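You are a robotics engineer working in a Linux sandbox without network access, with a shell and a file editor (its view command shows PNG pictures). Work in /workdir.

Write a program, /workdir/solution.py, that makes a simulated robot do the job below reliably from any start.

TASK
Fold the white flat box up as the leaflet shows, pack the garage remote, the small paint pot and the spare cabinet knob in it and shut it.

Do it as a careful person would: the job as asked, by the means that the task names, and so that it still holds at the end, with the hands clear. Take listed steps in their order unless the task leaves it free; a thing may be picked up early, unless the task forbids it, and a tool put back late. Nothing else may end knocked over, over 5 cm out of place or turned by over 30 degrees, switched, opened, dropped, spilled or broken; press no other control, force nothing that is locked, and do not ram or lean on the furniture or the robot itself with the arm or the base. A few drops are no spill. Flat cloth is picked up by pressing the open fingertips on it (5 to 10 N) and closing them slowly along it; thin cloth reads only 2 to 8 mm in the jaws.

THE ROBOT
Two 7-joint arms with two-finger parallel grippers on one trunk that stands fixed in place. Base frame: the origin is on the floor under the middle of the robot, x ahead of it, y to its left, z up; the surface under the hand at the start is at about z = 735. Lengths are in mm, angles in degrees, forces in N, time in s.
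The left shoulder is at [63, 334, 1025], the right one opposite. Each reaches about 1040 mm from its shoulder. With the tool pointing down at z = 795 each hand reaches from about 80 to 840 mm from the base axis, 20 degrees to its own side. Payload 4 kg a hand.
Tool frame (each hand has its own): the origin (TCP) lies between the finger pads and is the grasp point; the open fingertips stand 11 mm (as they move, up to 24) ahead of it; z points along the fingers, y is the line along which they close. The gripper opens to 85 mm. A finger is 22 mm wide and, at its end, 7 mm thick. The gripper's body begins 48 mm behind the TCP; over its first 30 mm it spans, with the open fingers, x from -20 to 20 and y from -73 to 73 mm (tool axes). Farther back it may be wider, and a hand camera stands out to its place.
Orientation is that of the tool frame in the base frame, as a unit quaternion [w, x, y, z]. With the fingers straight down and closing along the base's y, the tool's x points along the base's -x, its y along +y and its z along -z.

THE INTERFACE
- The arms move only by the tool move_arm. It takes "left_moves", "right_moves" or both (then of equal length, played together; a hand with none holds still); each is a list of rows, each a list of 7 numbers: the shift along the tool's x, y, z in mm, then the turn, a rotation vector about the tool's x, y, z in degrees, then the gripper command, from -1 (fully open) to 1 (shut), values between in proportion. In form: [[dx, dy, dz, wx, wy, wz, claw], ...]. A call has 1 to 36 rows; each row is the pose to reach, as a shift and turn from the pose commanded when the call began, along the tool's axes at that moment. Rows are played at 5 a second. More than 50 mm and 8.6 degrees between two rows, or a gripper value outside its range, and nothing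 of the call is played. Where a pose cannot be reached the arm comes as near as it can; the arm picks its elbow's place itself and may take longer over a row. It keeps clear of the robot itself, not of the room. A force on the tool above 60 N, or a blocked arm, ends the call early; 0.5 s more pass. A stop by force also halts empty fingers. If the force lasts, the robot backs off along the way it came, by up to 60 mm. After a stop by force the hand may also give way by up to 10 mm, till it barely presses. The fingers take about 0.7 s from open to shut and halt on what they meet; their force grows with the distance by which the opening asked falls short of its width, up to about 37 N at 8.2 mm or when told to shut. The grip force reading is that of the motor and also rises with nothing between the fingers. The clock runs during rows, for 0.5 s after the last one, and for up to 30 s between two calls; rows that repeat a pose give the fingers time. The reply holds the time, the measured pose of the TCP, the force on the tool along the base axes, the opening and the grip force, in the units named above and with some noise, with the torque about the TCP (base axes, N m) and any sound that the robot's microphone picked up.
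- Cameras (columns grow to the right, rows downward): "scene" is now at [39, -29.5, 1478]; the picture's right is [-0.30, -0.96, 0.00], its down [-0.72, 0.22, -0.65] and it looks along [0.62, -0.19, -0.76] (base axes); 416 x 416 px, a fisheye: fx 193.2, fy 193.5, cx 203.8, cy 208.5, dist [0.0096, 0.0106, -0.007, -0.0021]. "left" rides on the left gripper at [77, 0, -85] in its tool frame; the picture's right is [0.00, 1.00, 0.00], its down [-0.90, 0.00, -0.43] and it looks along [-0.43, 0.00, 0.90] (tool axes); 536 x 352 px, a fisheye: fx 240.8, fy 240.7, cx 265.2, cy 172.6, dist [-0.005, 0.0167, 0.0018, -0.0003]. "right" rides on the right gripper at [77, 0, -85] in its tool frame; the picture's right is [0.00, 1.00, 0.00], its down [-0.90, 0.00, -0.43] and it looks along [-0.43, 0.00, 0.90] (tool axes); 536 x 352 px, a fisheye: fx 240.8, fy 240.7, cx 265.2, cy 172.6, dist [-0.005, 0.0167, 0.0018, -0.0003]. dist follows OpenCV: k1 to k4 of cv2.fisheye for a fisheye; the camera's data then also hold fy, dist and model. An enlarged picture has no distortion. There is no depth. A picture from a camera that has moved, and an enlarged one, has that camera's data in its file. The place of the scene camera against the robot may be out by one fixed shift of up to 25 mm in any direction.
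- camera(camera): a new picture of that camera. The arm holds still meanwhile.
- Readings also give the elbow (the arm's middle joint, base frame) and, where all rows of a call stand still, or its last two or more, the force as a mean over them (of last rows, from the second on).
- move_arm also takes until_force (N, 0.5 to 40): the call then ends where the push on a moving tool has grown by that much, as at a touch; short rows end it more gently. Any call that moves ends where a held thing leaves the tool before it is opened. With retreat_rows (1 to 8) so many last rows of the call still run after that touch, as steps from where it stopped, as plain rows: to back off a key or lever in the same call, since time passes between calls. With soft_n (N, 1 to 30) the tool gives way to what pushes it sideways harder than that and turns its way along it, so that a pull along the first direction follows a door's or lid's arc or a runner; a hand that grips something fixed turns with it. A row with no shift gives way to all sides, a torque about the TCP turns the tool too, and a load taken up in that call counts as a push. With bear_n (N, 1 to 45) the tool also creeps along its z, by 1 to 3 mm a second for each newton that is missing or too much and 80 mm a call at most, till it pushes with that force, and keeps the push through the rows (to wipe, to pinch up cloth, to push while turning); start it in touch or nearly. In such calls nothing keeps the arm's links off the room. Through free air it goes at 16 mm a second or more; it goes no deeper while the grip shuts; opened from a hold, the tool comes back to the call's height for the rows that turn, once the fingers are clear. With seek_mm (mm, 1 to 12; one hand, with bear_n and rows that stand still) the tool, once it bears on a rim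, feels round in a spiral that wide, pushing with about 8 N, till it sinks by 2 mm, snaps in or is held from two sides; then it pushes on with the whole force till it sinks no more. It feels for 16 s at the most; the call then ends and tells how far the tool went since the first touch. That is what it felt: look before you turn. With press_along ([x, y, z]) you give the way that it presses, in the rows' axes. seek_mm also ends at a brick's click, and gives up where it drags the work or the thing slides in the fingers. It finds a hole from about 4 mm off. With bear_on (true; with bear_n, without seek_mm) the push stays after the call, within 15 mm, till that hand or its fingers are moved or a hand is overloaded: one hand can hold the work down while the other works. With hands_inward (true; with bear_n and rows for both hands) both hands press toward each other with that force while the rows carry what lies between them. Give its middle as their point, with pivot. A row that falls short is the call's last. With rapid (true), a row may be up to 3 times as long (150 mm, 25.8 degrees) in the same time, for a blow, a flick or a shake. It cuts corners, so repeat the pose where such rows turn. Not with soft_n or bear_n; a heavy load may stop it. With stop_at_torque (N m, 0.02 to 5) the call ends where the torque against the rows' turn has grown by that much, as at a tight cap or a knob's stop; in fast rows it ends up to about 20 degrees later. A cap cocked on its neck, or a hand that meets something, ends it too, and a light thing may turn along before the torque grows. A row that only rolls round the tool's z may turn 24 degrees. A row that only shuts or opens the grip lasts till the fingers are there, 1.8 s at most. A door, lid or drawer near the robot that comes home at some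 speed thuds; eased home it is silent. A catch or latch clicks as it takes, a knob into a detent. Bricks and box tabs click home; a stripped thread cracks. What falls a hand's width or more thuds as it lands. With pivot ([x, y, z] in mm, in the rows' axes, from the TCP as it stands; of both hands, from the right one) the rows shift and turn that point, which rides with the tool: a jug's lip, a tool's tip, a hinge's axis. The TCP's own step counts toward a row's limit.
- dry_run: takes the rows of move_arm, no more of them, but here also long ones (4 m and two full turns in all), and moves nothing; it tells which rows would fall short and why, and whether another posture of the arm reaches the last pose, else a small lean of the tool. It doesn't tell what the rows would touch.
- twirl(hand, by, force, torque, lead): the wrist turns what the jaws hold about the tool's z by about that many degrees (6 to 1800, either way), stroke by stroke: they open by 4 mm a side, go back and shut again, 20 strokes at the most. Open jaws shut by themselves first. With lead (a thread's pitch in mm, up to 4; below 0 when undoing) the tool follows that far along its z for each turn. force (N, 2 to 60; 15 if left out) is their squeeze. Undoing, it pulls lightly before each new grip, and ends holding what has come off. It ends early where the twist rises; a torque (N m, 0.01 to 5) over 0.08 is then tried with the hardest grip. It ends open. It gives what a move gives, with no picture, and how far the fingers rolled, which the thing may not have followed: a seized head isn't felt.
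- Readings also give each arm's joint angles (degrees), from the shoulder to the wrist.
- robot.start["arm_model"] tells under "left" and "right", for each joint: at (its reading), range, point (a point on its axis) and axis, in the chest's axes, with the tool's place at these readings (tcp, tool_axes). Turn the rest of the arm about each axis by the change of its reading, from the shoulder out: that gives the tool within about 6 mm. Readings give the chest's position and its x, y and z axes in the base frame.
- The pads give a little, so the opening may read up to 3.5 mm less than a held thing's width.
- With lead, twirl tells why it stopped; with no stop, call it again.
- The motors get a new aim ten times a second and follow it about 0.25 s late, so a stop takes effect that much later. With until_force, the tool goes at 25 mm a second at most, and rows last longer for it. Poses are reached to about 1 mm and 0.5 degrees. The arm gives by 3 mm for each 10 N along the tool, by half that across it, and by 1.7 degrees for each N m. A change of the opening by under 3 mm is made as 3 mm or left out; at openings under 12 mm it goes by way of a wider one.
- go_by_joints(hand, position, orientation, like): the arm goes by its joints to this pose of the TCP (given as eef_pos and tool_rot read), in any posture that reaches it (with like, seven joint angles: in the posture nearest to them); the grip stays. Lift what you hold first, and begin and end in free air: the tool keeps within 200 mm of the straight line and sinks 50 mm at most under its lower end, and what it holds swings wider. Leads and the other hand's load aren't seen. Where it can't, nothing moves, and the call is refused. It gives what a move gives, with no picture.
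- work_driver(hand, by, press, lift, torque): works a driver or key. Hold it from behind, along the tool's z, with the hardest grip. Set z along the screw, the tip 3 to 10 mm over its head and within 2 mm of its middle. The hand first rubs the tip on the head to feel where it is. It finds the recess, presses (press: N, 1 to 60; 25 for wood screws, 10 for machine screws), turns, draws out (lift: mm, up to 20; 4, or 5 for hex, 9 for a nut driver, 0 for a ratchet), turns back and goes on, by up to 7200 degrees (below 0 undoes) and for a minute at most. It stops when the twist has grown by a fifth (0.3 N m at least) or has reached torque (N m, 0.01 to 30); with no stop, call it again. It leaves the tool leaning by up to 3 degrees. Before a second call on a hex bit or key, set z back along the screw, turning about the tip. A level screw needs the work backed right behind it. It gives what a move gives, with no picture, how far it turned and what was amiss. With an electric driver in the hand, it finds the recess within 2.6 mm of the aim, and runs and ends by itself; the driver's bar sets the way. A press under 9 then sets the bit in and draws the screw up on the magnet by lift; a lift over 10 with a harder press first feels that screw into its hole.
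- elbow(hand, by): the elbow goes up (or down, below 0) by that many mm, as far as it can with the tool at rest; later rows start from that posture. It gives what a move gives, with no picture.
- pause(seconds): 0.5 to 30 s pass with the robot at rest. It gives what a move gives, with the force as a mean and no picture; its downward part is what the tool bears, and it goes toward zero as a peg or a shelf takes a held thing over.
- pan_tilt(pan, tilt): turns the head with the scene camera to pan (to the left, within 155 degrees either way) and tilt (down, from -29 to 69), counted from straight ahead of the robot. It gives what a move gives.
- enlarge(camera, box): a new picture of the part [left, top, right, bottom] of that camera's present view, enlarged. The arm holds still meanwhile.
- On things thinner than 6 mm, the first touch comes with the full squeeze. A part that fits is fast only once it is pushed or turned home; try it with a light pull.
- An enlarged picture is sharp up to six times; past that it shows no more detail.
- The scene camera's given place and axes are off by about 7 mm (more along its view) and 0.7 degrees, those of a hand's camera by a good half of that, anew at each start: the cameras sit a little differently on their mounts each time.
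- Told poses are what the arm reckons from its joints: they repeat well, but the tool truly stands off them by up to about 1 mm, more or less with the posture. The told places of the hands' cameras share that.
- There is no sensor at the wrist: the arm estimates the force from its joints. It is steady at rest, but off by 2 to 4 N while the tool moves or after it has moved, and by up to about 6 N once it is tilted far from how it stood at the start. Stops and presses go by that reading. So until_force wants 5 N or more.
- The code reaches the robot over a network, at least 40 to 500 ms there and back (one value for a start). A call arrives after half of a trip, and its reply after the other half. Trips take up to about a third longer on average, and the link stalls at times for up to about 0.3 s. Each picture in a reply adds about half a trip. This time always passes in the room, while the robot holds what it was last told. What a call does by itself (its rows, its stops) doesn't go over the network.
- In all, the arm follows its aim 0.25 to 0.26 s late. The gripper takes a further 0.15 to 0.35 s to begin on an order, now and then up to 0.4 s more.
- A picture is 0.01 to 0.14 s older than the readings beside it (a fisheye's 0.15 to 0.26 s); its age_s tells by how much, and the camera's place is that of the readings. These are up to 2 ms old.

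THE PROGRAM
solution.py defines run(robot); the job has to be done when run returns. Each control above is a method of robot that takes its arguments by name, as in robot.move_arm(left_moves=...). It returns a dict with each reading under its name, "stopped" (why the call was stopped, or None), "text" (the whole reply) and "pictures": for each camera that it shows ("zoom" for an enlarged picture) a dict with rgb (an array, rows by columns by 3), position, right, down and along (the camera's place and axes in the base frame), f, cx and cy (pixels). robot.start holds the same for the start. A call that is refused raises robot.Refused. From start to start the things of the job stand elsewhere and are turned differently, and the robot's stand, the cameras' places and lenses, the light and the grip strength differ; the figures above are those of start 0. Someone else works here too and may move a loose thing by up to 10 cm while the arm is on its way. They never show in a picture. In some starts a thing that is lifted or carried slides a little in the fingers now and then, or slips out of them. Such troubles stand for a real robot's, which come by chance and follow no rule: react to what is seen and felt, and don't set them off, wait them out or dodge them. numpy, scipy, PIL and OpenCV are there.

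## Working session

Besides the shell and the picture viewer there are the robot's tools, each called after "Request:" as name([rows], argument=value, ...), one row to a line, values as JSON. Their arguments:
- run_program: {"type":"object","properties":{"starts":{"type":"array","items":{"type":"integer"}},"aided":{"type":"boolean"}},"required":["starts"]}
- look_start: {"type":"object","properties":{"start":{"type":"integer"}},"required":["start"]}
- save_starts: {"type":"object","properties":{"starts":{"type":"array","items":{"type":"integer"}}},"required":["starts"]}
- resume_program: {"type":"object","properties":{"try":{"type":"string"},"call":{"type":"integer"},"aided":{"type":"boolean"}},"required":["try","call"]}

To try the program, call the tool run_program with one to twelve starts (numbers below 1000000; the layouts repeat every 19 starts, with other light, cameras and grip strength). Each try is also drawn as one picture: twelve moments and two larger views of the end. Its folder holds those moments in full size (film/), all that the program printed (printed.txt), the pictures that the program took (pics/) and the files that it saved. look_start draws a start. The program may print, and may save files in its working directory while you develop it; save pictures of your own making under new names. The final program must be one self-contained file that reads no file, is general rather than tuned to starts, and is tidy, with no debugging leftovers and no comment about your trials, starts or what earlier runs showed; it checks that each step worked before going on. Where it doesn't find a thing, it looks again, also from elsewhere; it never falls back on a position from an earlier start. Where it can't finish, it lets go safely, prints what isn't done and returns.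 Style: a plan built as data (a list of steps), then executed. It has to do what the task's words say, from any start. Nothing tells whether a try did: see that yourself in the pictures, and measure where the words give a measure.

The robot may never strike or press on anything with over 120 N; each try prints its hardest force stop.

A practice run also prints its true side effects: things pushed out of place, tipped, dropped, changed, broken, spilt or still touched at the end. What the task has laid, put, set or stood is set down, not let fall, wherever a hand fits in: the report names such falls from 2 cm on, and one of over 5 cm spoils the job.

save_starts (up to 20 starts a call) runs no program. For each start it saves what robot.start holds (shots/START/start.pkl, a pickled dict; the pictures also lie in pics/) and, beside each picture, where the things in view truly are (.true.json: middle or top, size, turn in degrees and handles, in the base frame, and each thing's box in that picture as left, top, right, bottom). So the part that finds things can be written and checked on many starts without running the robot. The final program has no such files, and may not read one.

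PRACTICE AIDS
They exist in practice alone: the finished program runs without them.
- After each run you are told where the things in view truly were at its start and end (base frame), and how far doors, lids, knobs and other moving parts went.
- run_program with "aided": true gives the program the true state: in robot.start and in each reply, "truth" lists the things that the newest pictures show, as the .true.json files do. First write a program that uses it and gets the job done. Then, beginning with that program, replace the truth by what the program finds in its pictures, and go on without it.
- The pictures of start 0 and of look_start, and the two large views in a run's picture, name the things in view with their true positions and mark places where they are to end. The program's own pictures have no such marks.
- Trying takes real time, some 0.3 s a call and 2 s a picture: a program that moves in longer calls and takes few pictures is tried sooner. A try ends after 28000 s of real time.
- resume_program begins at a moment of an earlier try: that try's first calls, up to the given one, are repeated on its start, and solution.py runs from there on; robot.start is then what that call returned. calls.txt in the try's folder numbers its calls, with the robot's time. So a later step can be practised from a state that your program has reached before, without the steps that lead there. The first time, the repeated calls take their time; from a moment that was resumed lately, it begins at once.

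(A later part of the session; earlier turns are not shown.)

```bash
cd /workdir; cat src/a_base.py src/b_model.py src/c_vision.py
```

```text
"""Fold a flat mailer box with two arms, pack three things in it and shut it.

Lengths are in mm, angles in degrees, forces in N.  The box frame has its
origin under the middle of the floor, X away from the robot, Y toward the front
wall (the robot's left) and Z up.
"""
import re
from collections import namedtuple

import cv2
import numpy as np
from scipy.ndimage import map_coordinates
from scipy.optimize import least_squares
from scipy.spatial.transform import Rotation

X, Y, Z = np.eye(3)
TABLE = 735.0
HANDS = ("left", "right")
SHOULDER = {"left": np.array([63.0, 334.0]), "right": np.array([63.0, -334.0])}


class Trouble(Exception):
    """A move or a look did not come out as it had to."""


# ------------------------------------------------------------------ geometry

def vec(*values):
    return np.array(values, float)


def unit(v):
    return v / np.maximum(np.linalg.norm(v, axis=-1, keepdims=True), 1e-9)


def dots(a, b):
    return np.sum(a * b, axis=-1)


def sind(angle):
    return np.sin(np.radians(angle))


def cosd(angle):
    return np.cos(np.radians(angle))


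def wrap(angle, period=360):
    return (angle + period / 2) % period - period / 2


def heading(v):
    return np.degrees(np.arctan2(v[1], v[0]))


def toward(azimuth):
    return vec(cosd(azimuth), sind(azimuth), 0)


def rot(axis, angle):
    return Rotation.from_rotvec(axis * angle, degrees=True).as_matrix()


def down(camera, lean=0, lean_to=0):
    """Tool axes with the fingers down, the hand's camera toward one azimuth
    and the wrist leaning toward another."""
    x = toward(camera)
    return rot(toward(lean_to + 90), lean) @ np.c_[x, np.cross(-Z, x), -Z]


def finger_reach(gap):
    """How far the fingertips stand ahead of the TCP at this opening."""
    return np.sqrt(57.5 ** 2 - (gap / 2 - 5.5) ** 2) - 33


def tip_drop(axes, gap):
    """How far the fingertips' lowest corner lies under their middle."""
    return 11 * abs(axes[2, 0]) + (gap / 2 + 6.5) * abs(axes[2, 1])


class Pose(namedtuple("Pose", "p axes gap")):
    """TCP position, tool axes (columns) and finger opening."""

    def shifted(self, by):
        return self._replace(p=self.p + by)

    def opened(self, gap):
        return self._replace(gap=gap)

    def tip(self, at=(0, 0, 0)):
        return self.p + self.axes @ (at + Z * finger_reach(self.gap))

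    def turn_to(self, other):
        return Rotation.from_matrix(self.axes.T @ other.axes).as_rotvec(degrees=True)

    def part_way(self, other, t):
        return Pose(self.p + (other.p - self.p) * t, self.axes @ rot(self.turn_to(other), t),
                    self.gap + (other.gap - self.gap) * t)


class Frame:
    """A place and a turn on the table."""

    def __init__(self, x, y, turn):
        self.place = vec(x, y, turn)
        self.origin = vec(x, y, TABLE)
        self.turn = turn
        self.axes = rot(Z, turn)

    def point(self, local):
        return self.origin + np.asarray(local, float) @ self.axes.T

    def local(self, point):
        return (point - self.origin) @ self.axes

    def child(self, x, y, turn):
        return Frame(*self.point([x, y, 0])[:2], self.turn + turn)

    def pose(self, local, axes, gap=0, at=(0, 0, 0)):
        """The pose that puts the fingertips' middle, or the point `at` from
        it in tool axes, at this local point."""
        axes = self.axes @ axes
        return Pose(self.point(local) - axes @ (at + Z * finger_reach(gap)), axes, gap)


# ------------------------------------------------------------------- the box

CARD = 2.8
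SIDE_HINGE, SIDE_HEIGHT, EAR_HINGE = 86.4, 53.6, 88.2
WALL_HINGE, WALL_HEIGHT, WALL_TOP, INNER_HEIGHT = 91.6, 53.0, 6.9, 51.2
LID_LENGTH, FLAP_LENGTH, WING_HINGE, WING_HEIGHT = 172.9, 46.0, 82.0, 46.5
LID_HINGE = WALL_HINGE + WALL_HEIGHT
FLAP_HINGE = LID_HINGE + LID_LENGTH
ENDS = {"near": -1, "far": 1}

# A convex panel of the flat blank: its parent, the way it lies from their
# hinge (which runs through its first corner), its corners, its cut edges.
Panel = namedtuple("Panel", "parent outward corners cuts")


def make_panels():
    def strip(parent, y0, y1, half0, half1, cuts):
        corners = [(-half0, y0), (-half1, y1), (half1, y1), (half0, y0)]
        return Panel(parent, Y * np.sign(y1 - y0), np.array(corners), cuts)

    top = LID_HINGE + WALL_TOP
    panels = {
        "floor": strip(None, -WALL_HINGE, WALL_HINGE, SIDE_HINGE, SIDE_HINGE, ()),
        "front wall": strip("floor", WALL_HINGE, LID_HINGE, 87.8, 87.8, (0, 2)),
        "wall top": strip("front wall", LID_HINGE, top, 86, 86, ()),
        "inner wall": strip("wall top", top, top + INNER_HEIGHT, 84.5, 81.5, (0, 1, 2)),
        "back wall": strip("floor", -WALL_HINGE, -LID_HINGE, 87.8, 87.8, (0, 2)),
        "lid": strip("back wall", -LID_HINGE, -FLAP_HINGE, WING_HINGE, WING_HINGE, ()),
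        "flap": strip("lid", -FLAP_HINGE, -FLAP_HINGE - FLAP_LENGTH, 78.5, 66, (0, 1, 2)),
    }
    side = [(SIDE_HINGE, -EAR_HINGE), (140, -EAR_HINGE), (140, EAR_HINGE), (SIDE_HINGE, EAR_HINGE)]
    ear = [(89, EAR_HINGE), (89, 148.5), (128, 148.5), (138.3, 130), (138.3, EAR_HINGE)]
    wing = [(WING_HINGE, -149), (101, -158), (116, -176), (128, -202), (128, -295), (WING_HINGE, -312)]
    for end, sx in ENDS.items():
        panels[f"{end} side"] = Panel("floor", sx * X, side * vec(sx, 1), (1,))
        panels[f"{end} wing"] = Panel("lid", sx * X, wing * vec(sx, 1), (0, 1, 2, 3, 4))
        for wall, sy in (("front", 1), ("back", -1)):
            panels[f"{end} {wall} ear"] = Panel(f"{end} side", sy * Y, ear * vec(sx, sy), (1, 2, 3))
    return panels


def edge_normals(corners):
    along = unit(np.roll(corners, -1, axis=0) - corners)
    normals = np.c_[along[:, 1], -along[:, 0]]
    return normals * np.sign(dots(normals, corners - corners.mean(axis=0)))[:, None]


def edge_samples(panel, spacing=5):
    """Points along a panel's edges, their outward directions, and which lie on a cut."""
    points, outward, cut = [], [], []
    ends = np.roll(panel.corners, -1, axis=0)
    for i, (a, b, normal) in enumerate(zip(panel.corners, ends, edge_normals(panel.corners))):
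        length = np.linalg.norm(b - a)
        for s in np.arange(4, length - 3, spacing):
            points.append([*(a + (b - a) * s / length), CARD / 2])
            outward.append([*normal, 0])
            cut.append(i in panel.cuts)
    return np.array(points), np.array(outward), np.array(cut)


PANELS = make_panels()
NORMALS = {name: edge_normals(panel.corners) for name, panel in PANELS.items()}
SAMPLES = {name: edge_samples(panel) for name, panel in PANELS.items()}


def family(name):
    """A panel and all that hang on it."""
    names = [name]
    for other, panel in PANELS.items():
        if panel.parent in names:
            names.append(other)
    return names


class Box:
    """Where the box lies and how far each of its creases is folded."""

    def __init__(self, frame, angles):
        self.frame = frame
        self.angles = {name: angles.get(name, 0.0) for name in PANELS}
        self.placed = {"floor": (frame.axes, frame.origin)}
        for name, panel in PANELS.items():
            if panel.parent:
                axes, origin = self.placed[panel.parent]
                hinge = vec(*panel.corners[0], CARD / 2)
                fold = rot(np.cross(panel.outward, Z), self.angles[name])
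                self.placed[name] = axes @ fold, origin + axes @ (hinge - fold @ hinge)

    def moved(self, frame):
        return Box(frame, self.angles)

    def folded(self, angles):
        return Box(self.frame, {**self.angles, **angles})

    def on(self, name, flat):
        """Where points of a panel, given as in the flat blank, now are."""
        axes, origin = self.placed[name]
        return origin + np.asarray(flat, float) @ axes.T

    def outlines(self):
        return [self.on(name, np.c_[panel.corners, np.full(len(panel.corners), CARD / 2)])
                for name, panel in PANELS.items()]

    def first_card(self, eye, points, skip=None):
        """How far beyond each point (below 0: before it) the sight line first meets card."""
        reach = np.linalg.norm(points - eye, axis=1)
        rays = (points - eye) / reach[:, None]
        first = np.full(len(points), np.inf)
        for name, (axes, origin) in self.placed.items():
            if name != skip:
                start, way = (eye - origin) @ axes, rays @ axes
                t = (CARD / 2 - start[2]) / np.where(np.abs(way[:, 2]) < 1e-9, 1e-9, way[:, 2])
                hit = start[:2] + t[:, None] * way[:, :2]
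                limits = dots(NORMALS[name], PANELS[name].corners) + 0.7
                inside = np.all(hit @ NORMALS[name].T < limits, axis=1) & (t > 0)
                first = np.where(inside, np.minimum(first, t - reach), first)
        return first


# -------------------------------------------------------------------- seeing

TABLE_TINT = vec(-0.175, -0.11)  # log red/green and blue/green of the table, less those of white
HAND_DOUBT = (4, 4, 9, 0.4, 0.4, 0.4)  # how far a camera may be off its told place and axes
MOUNT_DOUBT = {"scene": (15, 15, 20, 0.7, 0.7, 0.7), "left": HAND_DOUBT, "right": HAND_DOUBT}


class View:
    """A picture, its camera, and what its colours tell apart."""

    def __init__(self, camera, picture, mounts):
        self.camera, self.picture, self.mounts = camera, picture, mounts
        rgb = picture["rgb"].astype(np.float32)
        soft = np.log(cv2.GaussianBlur(rgb, (0, 0), 0.8) + 6)
        tint = soft[..., ::2] - soft[..., 1:2]
        lit = tint[::3, ::3][soft[::3, ::3, 1] > 3.6]
        green = -lit.sum(axis=1)
        low, high = np.percentile(green, [85, 97])
        table = np.median(lit[(green >= low) & (green <= high)], axis=0)
        for _ in range(3):
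            table = np.median(lit[np.linalg.norm(lit - table, axis=1) < 0.1], axis=0)
        self.foreign = np.linalg.norm(tint - table, axis=2) / np.linalg.norm(TABLE_TINT)
        self.foreign[soft[..., 1] < 3.2] = 1
        level = np.median(rgb[..., 1][self.foreign < 0.5])
        red, blue = np.moveaxis(rgb[..., ::2] / np.exp(table - TABLE_TINT) / level, 2, 0)
        self.light = np.minimum(red, blue)
        self.brown = red - blue

    def place(self, mount=None):
        """The camera's position and axes, allowing for how it sits on its mount."""
        mount = self.mounts[self.camera] if mount is None else mount
        told = np.c_[self.picture["right"], self.picture["down"], self.picture["along"]]
        return self.picture["position"] + told @ mount[:3], told @ rot(mount[3:6], 1)

    def pixels(self, points, mount=None):
        eye, axes = self.place(mount)
        x, y, z = np.moveaxis((points - eye) @ axes, -1, 0)
        lens = self.picture
        if lens.get("model") == "fisheye":
            radius = np.hypot(x, y) + 1e-9
            angle = np.minimum(np.arctan2(radius, z), 1.5)
            scale = angle * np.polyval([*lens["dist"][::-1], 1], angle ** 2) / radius
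        else:
            scale = 1 / np.maximum(z, 1e-6)
        return np.stack([lens["cx"] + lens["f"] * x * scale,
                         lens["cy"] + lens.get("fy", lens["f"]) * y * scale], axis=-1)

    def read(self, layer, pixels):
        """A layer's values at these pixels; NaN outside the picture."""
        return map_coordinates(layer, [pixels[..., 1], pixels[..., 0]], order=1, cval=np.nan)


class Grid:
    """Square cells over a part of the table; rows run along x, columns along y."""

    def __init__(self, low, high, cell):
        self.low, self.cell = vec(*low), cell
        self.xy = np.stack(np.meshgrid(np.arange(low[0], high[0], cell), np.arange(low[1], high[1], cell),
                                       indexing="ij"), axis=-1).astype(float)
        self.shape = self.xy.shape[:2]

    def index(self, xy):
        return (np.asarray(xy)[..., :2] - self.low) / self.cell

    def sample(self, views, layer, height=0):
        """A layer of the pictures, laid out at this height over the table."""
        points = np.dstack([self.xy, np.full(self.shape, TABLE + height)])
        result = np.full(self.shape, np.nan, np.float32)
        for view in views:
            result = np.where(np.isnan(result), view.read(getattr(view, layer), view.pixels(points)), result)
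        return result

    def fill(self, outlines):
        mask = np.zeros(self.shape, np.uint8)
        for outline in outlines:
            corners = np.round(self.index(outline)[:, ::-1] * 16).astype(np.int32)
            cv2.fillConvexPoly(mask, cv2.convexHull(corners), 1, shift=4)
        return mask

    def distance(self, mask):
        """Distance of each cell from the nearest one in the mask."""
        return cv2.distanceTransform((mask == 0).astype(np.uint8), cv2.DIST_L2, 5) * self.cell

    def at(self, values, xy):
        return map_coordinates(values, np.moveaxis(self.index(np.atleast_2d(xy)), -1, 0), order=1)


def shadow(points, eye, height=0):
    """Where sight lines through the points meet a level plane."""
    return eye + (points - eye) * ((TABLE + height - eye[2]) / (points[:, 2:] - eye[2]))


def search_box(views, box, reach, turns):
    """The box moved and turned to where its silhouette best fits the pictures."""
    centre, size, cell = box.frame.origin[:2], 440, 4
    whole = Grid(centre - size - reach, centre + size + reach, cell)
    part = Grid(centre - size, centre + size, cell)
    foreign, light = whole.sample(views, "foreign", CARD), whole.sample(views, "light", CARD)
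    table = (foreign < 0.5).astype(np.float32)
    card = ((foreign > 0.5) & (light > 1)).astype(np.float32)
    eye, best = views[0].place()[0], (-np.inf, None)
    for turn in turns:
        trial = box.moved(box.frame.child(0, 0, turn))
        inside = part.fill(shadow(outline, eye, CARD) for outline in trial.outlines())
        ring = ((part.distance(inside) < 16) & (inside == 0)).astype(np.float32)
        rim = ((part.distance(1 - inside) < 24) & (inside == 1)).astype(np.float32)
        score = (cv2.matchTemplate(table, ring / ring.sum() - inside / np.float32(inside.sum()), cv2.TM_CCORR)
                 + cv2.matchTemplate(card - table, rim / rim.sum(), cv2.TM_CCORR))
        if score.max() > best[0]:
            shift = np.array(np.unravel_index(score.argmax(), score.shape)) * cell - reach
            best = score.max(), Frame(*(centre + shift), trial.frame.turn)
    return box.moved(best[1])


# Points on the box that a view should show: the panel, the point as in the flat blank,
# its pixel, the direction across the edge there, mm per pixel, and whether it is the
# middle of a brown cut (else a white rim against the table).
Marks = namedtuple("Marks", "panel flat pixel across scale brown")


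def expected_marks(view, box, names, cuts_only=False):
    eye, found = view.place()[0], []
    for name in names:
        flat, outward, cut = SAMPLES[name]
        axes = box.placed[name][0]
        sight = unit(box.on(name, flat) - eye) @ axes
        side = unit(np.cross(sight, np.cross(Z, outward)))
        side *= np.sign(dots(side, outward))[:, None]
        brown = cut & (dots(sight, outward) < -0.62)
        rim = np.where(cut[:, None], -np.sign(sight[:, 2:]) * Z, side) * CARD / 2
        flat = flat + np.where(brown[:, None], 0, rim)
        points, side = box.on(name, flat), side @ axes.T
        shown = box.first_card(eye, points, name) > -2.5
        clear = np.isinf(box.first_card(eye, points + 4 * side, name)) & (np.abs(sight[:, 2]) > 0.15)
        keep = shown & (brown | clear) & (cut | (not cuts_only))
        pixel = view.pixels(points[keep])
        along = view.pixels(points[keep] + np.cross(Z, outward[keep]) @ axes.T) - pixel
        across = unit(along[:, ::-1] * [1, -1])
        step = dots(view.pixels(points[keep] + side[keep]) - pixel, across)
        found.append((np.full(keep.sum(), name, object), flat[keep], pixel, across * np.sign(step)[:, None],
                      1 / np.maximum(np.abs(step), 1e-3), brown[keep]))
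    return Marks(*map(np.concatenate, zip(*found)))


def mark_strength(view, marks, offsets):
    """How clearly (1: well enough) each mark shows at these offsets in pixels across its edge."""
    def profile(layer, shift):
        at = marks.pixel[:, None] + marks.across[:, None] * (offsets + shift)[..., None]
        along = (marks.across[:, ::-1] * [1, -1])[:, None] * (1.4 / marks.scale)[:, None, None]
        return sum(view.read(layer, at + k * along) for k in (-1, 0, 1)) / 3

    beside = (2 + CARD / marks.scale)[:, None]
    step = (profile(view.light, -0.8) - profile(view.light, 0.8)) / 0.2
    step *= (profile(view.foreign, beside) < 0.5) & (profile(view.foreign, -2.5) > 0.6)
    line = profile(view.brown, 0) - np.maximum(profile(view.brown, -beside), profile(view.brown, beside))
    return np.nan_to_num(np.where(marks.brown[:, None], line / 0.12, step))


def find_marks(view, box, names, reach):
    """The marks that show within reach of where they should, at their true pixels."""
    marks = expected_marks(view, box, names)
    offsets = np.arange(-40, 40.1, 0.5)
    offsets = offsets[np.abs(offsets) <= reach / np.percentile(marks.scale, 10) + 1.5]
    strength = mark_strength(view, marks, offsets[None])
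    near = np.abs(offsets) <= reach / marks.scale[:, None] + 1
    peak = np.clip((strength * near).argmax(axis=1), 1, len(offsets) - 2)
    before, top, after = (strength[np.arange(len(peak)), peak + k] for k in (-1, 0, 1))
    good = (top > 1) & (top >= before) & (top >= after) & (before > 0) & (after > 0)
    offset = offsets[peak] + 0.25 * (after - before) / np.maximum(2 * top - before - after, 1e-6)
    marks = marks._replace(pixel=marks.pixel + marks.across * offset[:, None])
    return Marks(*(column[good] for column in marks)), len(good)


def fit_box(views, box, reaches, names=PANELS, hinges=(), cameras=()):
    """Fit the box's place, some of its creases and some cameras' mounts to the pictures.
    Returns the box and the share of the expected marks that agree with it."""
    mounts = views[0].mounts
    doubt = np.concatenate([MOUNT_DOUBT[camera] for camera in cameras] + [[]])
    start = np.r_[box.frame.place, [box.angles[name] for name in hinges]]
    loose = np.r_[100, 100, 30, np.full(len(hinges), 8)]

    def unpack(values):
        trial = Box(Frame(*values[:3]), {**box.angles, **dict(zip(hinges, values[3:]))})
        return trial, dict(zip(cameras, values[len(start):].reshape(-1, 6)))

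    def misses(values):
        trial, trial_mounts = unpack(values)
        result = []
        for view, (marks, _) in zip(views, found):
            points = np.zeros_like(marks.flat)
            for name in set(marks.panel):
                points[marks.panel == name] = trial.on(name, marks.flat[marks.panel == name])
            result.append(dots(view.pixels(points, trial_mounts.get(view.camera)) - marks.pixel, marks.across))
        return np.concatenate(result)

    def cost(values):
        miss = misses(values)
        return np.r_[miss / (1 + (miss / soft) ** 2) ** 0.4,
                     (values[:len(start)] - start) / loose, values[len(start):] / doubt]

    values = np.concatenate([start] + [mounts[camera] for camera in cameras])
    for reach in reaches:
        found = [find_marks(view, box, names, reach) for view in views]
        soft = max(0.7, reach / 4)
        values = least_squares(cost, values, max_nfev=15).x
        box, fitted = unpack(values)
        mounts.update(fitted)
    return box, np.sum(np.abs(misses(values)) < 1.5) / max(1, sum(count for _, count in found))


def crease_evidence(views, box, names):
    """How many marks on the cut edges of these panels show where the box has them."""
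    total = 0
    for view in views:
        marks = expected_marks(view, box, names, cuts_only=True)
        strength = mark_strength(view, marks, vec(-0.7, 0, 0.7)[None]).mean(axis=1)
        total += np.sum(np.clip(strength - 0.3, 0, 1))
    return total


def measure_crease(views, box, name, angles, names):
    """The box with one crease at the angle where the given panels show best."""
    trials = [box.folded({name: angle}) for angle in angles]
    evidence = [crease_evidence(views, trial, names) for trial in trials]
    return trials[int(np.argmax(evidence))], max(evidence)


Blob = namedtuple("Blob", "xy across width length area dark blue")


def find_blobs(views, grid, mask, height):
    """The separate patches of a mask, with the direction of their short side and their colours."""
    light, brown = grid.sample(views, "light", height), grid.sample(views, "brown", height)
    mask = cv2.morphologyEx(mask.astype(np.uint8), cv2.MORPH_CLOSE, np.ones((3, 3)))
    mask = cv2.morphologyEx(mask, cv2.MORPH_OPEN, np.ones((3, 3)))
    blobs = []
    for contour in cv2.findContours(mask, cv2.RETR_LIST, cv2.CHAIN_APPROX_NONE)[0]:
        area = (cv2.contourArea(contour) + len(contour) / 2) * grid.cell ** 2
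        if 400 < area < 6000:
            rim = grid.xy[contour[:, 0, 1], contour[:, 0, 0]].astype(np.float32)
            xy, sides, turn = cv2.minAreaRect(rim)
            inside = grid.fill([rim]) > 0
            if mask[inside].mean() > 0.6:
                blobs.append(Blob(vec(*xy), turn + 90 * (sides[0] > sides[1]), min(sides) + grid.cell,
                                  max(sides) + grid.cell, area, np.mean(light[inside] < 0.8),
                                  np.mean(brown[inside] < -0.4)))
    return blobs
```

```bash
cd /workdir; cat src/d_arms.py src/e_job.py
```

```text
# ------------------------------------------------------------------ the arms

HOME = {"left": Pose(vec(380, 460, 1060), down(0), 46), "right": Pose(vec(380, -460, 1060), down(0), 46)}
HOME_POSTURE = [0, 15, 0, 100, 0, 65, 0]
WRIST = 309  # from the TCP back to the wrist's bend
GIVE = vec(0.6, 0.6, 0.47)  # how far an arm gives under a newton


def wrist_offset(hand, pose):
    return pose.p - WRIST * pose.axes[:, 2] - vec(*SHOULDER[hand], 1025)


def out_of_reach(hand, pose):
    """By how much the wrist is too near to its shoulder, or too far from it."""
    distance = np.linalg.norm(wrist_offset(hand, pose))
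    return max(0, 275 - distance, distance - 695)


def within_reach(hand, pose):
    """The pose, leaning about its fingertips as little as the reach allows."""
    outward = heading(pose.p[:2] - SHOULDER[hand])
    leaning = []
    for lean in sorted(range(-40, 41, 4), key=abs):
        axes = rot(toward(outward + 90), lean) @ pose.axes
        leaning.append(Pose(pose.tip() - axes[:, 2] * finger_reach(pose.gap), axes, pose.gap))
    return min(leaning, key=lambda option: out_of_reach(hand, option))


def lean_and_roll(axes):
    pivot = unit(np.cross(-Z, axes[:, 2]))
    lean = pivot * np.degrees(np.arccos(np.clip(-axes[2, 2], -1, 1)))
    return lean, heading(rot(lean, -1) @ axes[:, 0])


class Arms:
    """The robot's calls, with moves given as poses in the base frame."""

    def __init__(self, robot):
        self.robot = robot
        self.reading = robot.start
        self.aim = {hand: self.pose(hand) for hand in HANDS}
        self.clicks = 0

    def call(self, name, **arguments):
        try:
            reply = getattr(self.robot, name)(**arguments)
        except self.robot.Refused as refusal:
            raise Trouble(f"{name} was refused: {refusal}") from None
        if "left_eef_pos" in reply:
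            self.reading = reply
        self.clicks += "".join(re.findall(r"heard:.*", reply["text"])).count("click")
        return reply

    def pose(self, hand):
        w, x, y, z = self.reading[f"{hand}_tool_rot"]
        return Pose(vec(*self.reading[f"{hand}_eef_pos"]), Rotation.from_quat([x, y, z, w]).as_matrix(),
                    float(np.clip(self.reading[f"{hand}_finger_gap"], 0, 85)))

    def force(self, hand):
        return vec(*self.reading[f"{hand}_contact_force"])

    def aim_here(self, hand):
        self.aim[hand] = self.pose(hand).opened(self.aim[hand].gap)

    def wait(self, seconds):
        for part in np.diff([*range(0, seconds, 30), seconds]):
            self.call("pause", seconds=float(part))

    def row(self, hand, pose):
        aim = self.aim[hand]
        claw = np.clip(1 - pose.gap / 42.5, -1, 1)
        return [float(v) for v in (*(pose.p - aim.p) @ aim.axes, *aim.turn_to(pose), claw)]

    def fill_in(self, ways, mm):
        """The ways of the hands, cut into rows that are played together."""
        rows, last = [], {hand: self.aim[hand] for hand in ways}
        for i in range(max(map(len, ways.values()))):
            goal = {hand: way[min(i, len(way) - 1)] for hand, way in ways.items()}
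            count = int(np.ceil(max(max(np.linalg.norm(goal[hand].p - pose.p) / mm,
                                        np.linalg.norm(pose.turn_to(goal[hand])) / 8, 0.5)
                                    for hand, pose in last.items()) - 1e-6))
            rows += [{hand: last[hand].part_way(goal[hand], (k + 1) / count) for hand in ways}
                     for k in range(count)]
            last = goal
        return rows

    def move(self, ways, mm=40, **options):
        """Move hands through their lists of poses, by at most `mm` a row.
        Returns whether a touch that was asked for ended the move."""
        rows = self.fill_in(ways, mm)
        while rows:
            count = 1
            while count < min(36, len(rows)) and all(np.linalg.norm(self.aim[hand].turn_to(pose)) < 160
                                                     for hand, pose in rows[count].items()):
                count += 1
            reply = self.call("move_arm", **options, **{
                f"{hand}_moves": [self.row(hand, row[hand]) for row in rows[:count]] for hand in ways})
            self.aim.update(rows[count - 1])
            if reply["stopped"]:
                meant = dict(self.aim)
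                for hand in HANDS:
                    self.aim_here(hand)
                if "left the tool" in reply["text"]:
                    done = min(int(re.search(r"row (\d+)", reply["text"]).group(1)), len(rows) - 1)
                    return self.move({hand: [row.get(hand, meant[hand]) for row in rows[done:]]
                                      for hand in HANDS}, mm, **options)
                if "until_force" in options:
                    return True
                raise Trouble(f"the arm was stopped: {reply['stopped']}")
            if "short by" in reply["text"]:
                for hand in ways:
                    if f"{hand} hand out of reach" in reply["text"]:
                        self.aim_here(hand)
                if any(np.linalg.norm(self.aim[hand].p - rows[count - 1][hand].p) > 12 for hand in ways):
                    raise Trouble("a pose is out of reach")
            rows = rows[count:]
        return False

    def go(self, hand, *poses, mm=40, **options):
        return self.move({hand: poses}, mm, **options)

    def rise(self, hand, by, mm=25):
        self.go(hand, self.aim[hand].shifted(by * Z), mm=mm)

    def roll_between(self, hand, start, goal, joint):
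        """The roll from one pose to another that suits the last joint, and that joint's angle after it."""
        swing = wrap(heading(wrist_offset(hand, goal)) - heading(wrist_offset(hand, start)))
        roll = wrap(lean_and_roll(goal.axes)[1] - lean_and_roll(start.axes)[1])
        sense = -1 if hand == "left" else 1
        return min(((roll + k, joint + sense * (roll + k - swing)) for k in (-360, 0, 360)),
                   key=lambda option: abs(option[1]))

    def route(self, hand, goal, over):
        """Up to this height over the table, across, and down to the goal."""
        start = self.aim[hand]
        a, b = (pose.shifted(Z * max(0, TABLE + over - pose.p[2])) for pose in (start, goal))
        (lean0, roll0), (lean1, _) = lean_and_roll(start.axes), lean_and_roll(goal.axes)
        roll, _ = self.roll_between(hand, start, goal, self.reading[f"{hand}_joint angles"][6])
        across = [a.part_way(b, t)._replace(axes=rot(lean0 + (lean1 - lean0) * t, 1) @ down(roll0 + roll * t))
                  for t in np.linspace(0, 1, 7)]
        return [within_reach(hand, pose) for pose in across] + [goal]

    def travel(self, goals, over):
        self.move({hand: self.route(hand, goal, over) for hand, goal in goals.items()}, mm=45)

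    def park(self, over):
        away = {hand: HOME[hand] for hand in HANDS if np.linalg.norm(self.aim[hand].p - HOME[hand].p) > 5}
        if away:
            self.travel(away, over)

    def settle_posture(self):
        """Give both parked arms the elbow-up posture that all the work starts from."""
        x, y, z, w = map(float, Rotation.from_matrix(down(0)).as_quat())
        for hand in HANDS:
            self.call("go_by_joints", hand=hand, position=HOME[hand].p.tolist(), orientation=[w, x, y, z],
                      like=HOME_POSTURE)
            self.aim_here(hand)

    def press(self, hand, touching, push):
        """From just above a touching pose, press down till the tool feels the force `push`."""
        self.go(hand, touching.shifted(4 * Z), mm=10)
        free = self.force(hand)
        self.go(hand, touching.shifted(-3 * Z), mm=3)
        for i in range(4):
            missing = push - (self.force(hand) - free)
            if i and np.abs(missing).max() < 2.5:
                break
            self.go(hand, self.aim[hand].shifted(-missing * GIVE), mm=4)
        if abs(self.pose(hand).p[2] - touching.p[2]) > 7:
            raise Trouble("the card is not at the height where it should be")

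    def ease_off(self, hand):
        """Take the press off without dragging what lies under the fingers."""
        self.go(hand, self.aim[hand]._replace(p=self.pose(hand).p + 2 * Z), mm=5)


# ------------------------------------------------------- what the robot knows

# A thing to pack: its size, the height at which its silhouette is taken, how high over its base
# the fingertips hold it, its place in the box, and the direction of the jaws there.
Thing = namedtuple("Thing", "width length height middle grip spot jaws")
THINGS = {
    "garage remote": Thing(42, 70, 17, 8, 3, (-30, -24), 90),
    "small paint pot": Thing(48, 48, 26, 20, 8, (44, -8), 90),
    "spare cabinet knob": Thing(30, 30, 25, 21, 10, (-28, 40), 0),
}
MAP = Grid((150, -780), (1020, 820), 3)
LID_PARTS = family("back wall")
TRAY_PARTS = [name for name in PANELS if name not in LID_PARTS]


def pick_blob(name, blobs):
    """The patch that looks most like this thing, if one does."""
    thing = THINGS[name]

    def unlike(blob):
        size = sum((excess / (thing.width / 2 if excess > 0 else 7)) ** 2
                   for excess in (blob.width - thing.width - 3, blob.length - thing.length - 3))
        if name == "small paint pot":
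            return size + 6 * max(0, 0.35 - blob.blue)
        return size + 8 * blob.blue + (6 * max(0, 0.45 - blob.dark) if name == "garage remote" else 0)

    best = min(blobs, key=unlike, default=None)
    return best if best and unlike(best) < 2.5 else None


class Job:
    """The arms, and all that has been seen and felt so far."""

    def __init__(self, robot):
        self.arms = Arms(robot)
        self.mounts = {camera: np.zeros(6) for camera in MOUNT_DOUBT}
        self.overview = None  # the scene camera's whole picture
        self.box = None
        self.latched = self.back_raised = False
        self.table = self.fixtures = None  # masks on MAP
        self.things = {}  # name: Blob, of those that lie on the table
        self.packed = set()
        self.carrying = None

    def view(self, camera):
        return View(camera, self.arms.call("camera", camera=camera)["pictures"][camera], self.mounts)

    def hand_view(self, hand):
        self.arms.call("pause", seconds=0.5)
        return self.view(hand)

    def zoom(self, point, half):
        u, v = np.clip(self.overview.pixels(point), half, np.array(self.overview.light.shape[::-1]) - half)
        box = [int(u - half), int(v - half), int(u + half), int(v + half)]
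        return View("scene", self.arms.call("enlarge", camera="scene", box=box)["pictures"]["zoom"], self.mounts)

    def table_views(self):
        return [self.zoom(vec(480, y, TABLE), 64) for y in (20, 470, -430)]

    def box_views(self, box):
        return [self.zoom(box.on("floor", (0, 30, 0)), 46), self.zoom(box.on("lid", (0, -235, 0)), 46)]

    def headroom(self):
        """A height at which the hands pass over the box."""
        return max(110, np.concatenate(self.box.outlines())[:, 2].max() - TABLE + 55) if self.box else 300

    def travel(self, **goals):
        self.arms.travel(goals, self.headroom())

    def park(self):
        self.arms.park(self.headroom())

    def locate_box(self, views):
        """Follow the box by the panels whose creases are known; search for it if it has moved."""
        names = TRAY_PARTS if self.back_raised else PANELS
        box, share = fit_box(views, self.box, (9, 4, 2), names)
        if share < 0.45:
            found = search_box(self.table_views(), self.box, 140, range(-36, 37, 4))
            views[:] = self.box_views(found)
            box, share = max((box, share), fit_box(views, found, (12, 6, 3, 2), names), key=lambda fit: fit[1])
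            if share < 0.3:
                raise Trouble("the box is not seen where it could be")
        self.box = box

    def look(self, *creases):
        """With the hands out of the way, see where the box is and how these creases stand."""
        self.park()
        views = self.box_views(self.box)
        self.locate_box(views)
        hinges = list(creases)
        if self.back_raised:
            hinges = ["back wall", "lid"] + hinges
            trials = [measure_crease(views, self.box.folded({"lid": lid}), "back wall", np.arange(-2, 96, 2.),
                                     LID_PARTS) for lid in {0, round(self.box.angles["lid"])}]
            self.box = max(trials, key=lambda trial: trial[1])[0]
            self.box, _ = fit_box(views, self.box, (6, 3), hinges=hinges[:2])
        for name in creases:
            self.box, evidence = measure_crease(views, self.box, name, np.arange(-40, 166, 2.), [name])
            if evidence < 2:
                raise Trouble(f"the {name} is not seen")
        self.box, _ = fit_box(views, self.box, (3, 2), hinges=hinges)

    def from_box(self, grid, eye, height=0):
        """Distance of each cell from the box's silhouette."""
        return grid.distance(grid.fill(shadow(outline, eye, height) for outline in self.box.outlines()))

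    def survey(self):
        """Map the table, what stands on it, and the things to pack."""
        self.park()
        views = self.table_views()
        eye = views[0].place()[0]
        foreign = MAP.sample(views, "foreign")
        green = cv2.morphologyEx((foreign < 0.5).astype(np.uint8), cv2.MORPH_OPEN, np.ones((5, 5)))
        _, labels, stats, _ = cv2.connectedComponentsWithStats(green)
        large = 1 + np.flatnonzero(stats[1:, cv2.CC_STAT_AREA] > 0.1 * stats[1:, cv2.CC_STAT_AREA].max())
        self.table = MAP.fill([MAP.xy[np.isin(labels, large)]]) > 0
        others = (foreign > 0.5) & (self.from_box(MAP, eye) > 8) & (MAP.distance(~self.table) > 6)
        blobs = find_blobs(views, MAP, others, 0)
        self.things = {}
        for name, thing in THINGS.items():
            blob = None if name in self.packed else pick_blob(name, blobs)
            if blob:
                blobs = [other for other in blobs if other is not blob]
                others &= np.linalg.norm(MAP.xy - blob.xy, axis=2) > blob.length * 0.65 + 4
                self.things[name] = blob._replace(xy=shadow(vec(*blob.xy, TABLE)[None], eye, thing.middle)[0, :2])
        self.fixtures = cv2.morphologyEx(others.astype(np.uint8), cv2.MORPH_OPEN, np.ones((5, 5))) > 0

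    def station(self, end):
        """Where the box is to lie for work at its near or far end: on the table, clear of what stands behind."""
        x, y = MAP.xy[..., 0], MAP.xy[..., 1]
        band = (y > -290) & (y < 230)
        edge = x[self.table & band].min() + 12
        behind = x[self.fixtures & band & (x > edge + 250)].min(initial=1000)
        depth = max(edge + 100, 440 if end == "near" else min(440, behind - 225))
        return Frame(depth, 70, 0)


def clear_view(job):
    job.arms.call("pan_tilt", pan=5, tilt=56)
    job.park()
    job.arms.settle_posture()
    job.overview = job.view("scene")


def find_blank(job):
    """See the blank from the head and from several hand poses: that tells its true place,
    and how each camera sits on its mount."""
    job.park()
    rough = search_box(job.table_views(), Box(Frame(480, 60, 0), {}), 240, range(-60, 61, 4))
    before, share = fit_box(job.box_views(rough), rough, (12, 6, 3, 2))
    if share < 0.1:
        raise Trouble("the blank is not seen")
    views = []
    for hand, stops in (("left", ((20, 0), (100, 90), (-50, -90))), ("right", ((-180, 0), (-120, 90), (-250, -90)))):
        for y, camera in stops:
            pose = before.frame.pose((0, y, 140), down(camera - before.frame.turn))
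            job.arms.travel({hand: within_reach(hand, pose)}, 150)
            views.append(job.hand_view(hand))
        job.arms.park(150)
    scene = job.box_views(before)
    after, _ = fit_box(scene, before, (12, 6, 3, 2))
    if np.abs(after.frame.place - before.frame.place).max() > 3:
        raise Trouble("the blank was moved meanwhile")
    box, share = fit_box(views, search_box(views[:1], after, 48, (-2, 0, 2)), (14, 7, 3, 2), cameras=HANDS)
    middle = (0, -80, 0)
    job.mounts["scene"][:3] += (box.frame.point(middle) - after.frame.point(middle)) @ scene[0].place()[1]
    box, _ = fit_box(views + scene, box, (6, 4, 2, 2), cameras=tuple(MOUNT_DOUBT))
    if share < 0.35 or fit_box(scene, box, (2,))[1] < 0.6:
        job.mounts.update({camera: np.zeros(6) for camera in MOUNT_DOUBT})
        raise Trouble("the cameras do not agree on the blank")
    job.box = box
    job.survey()
```

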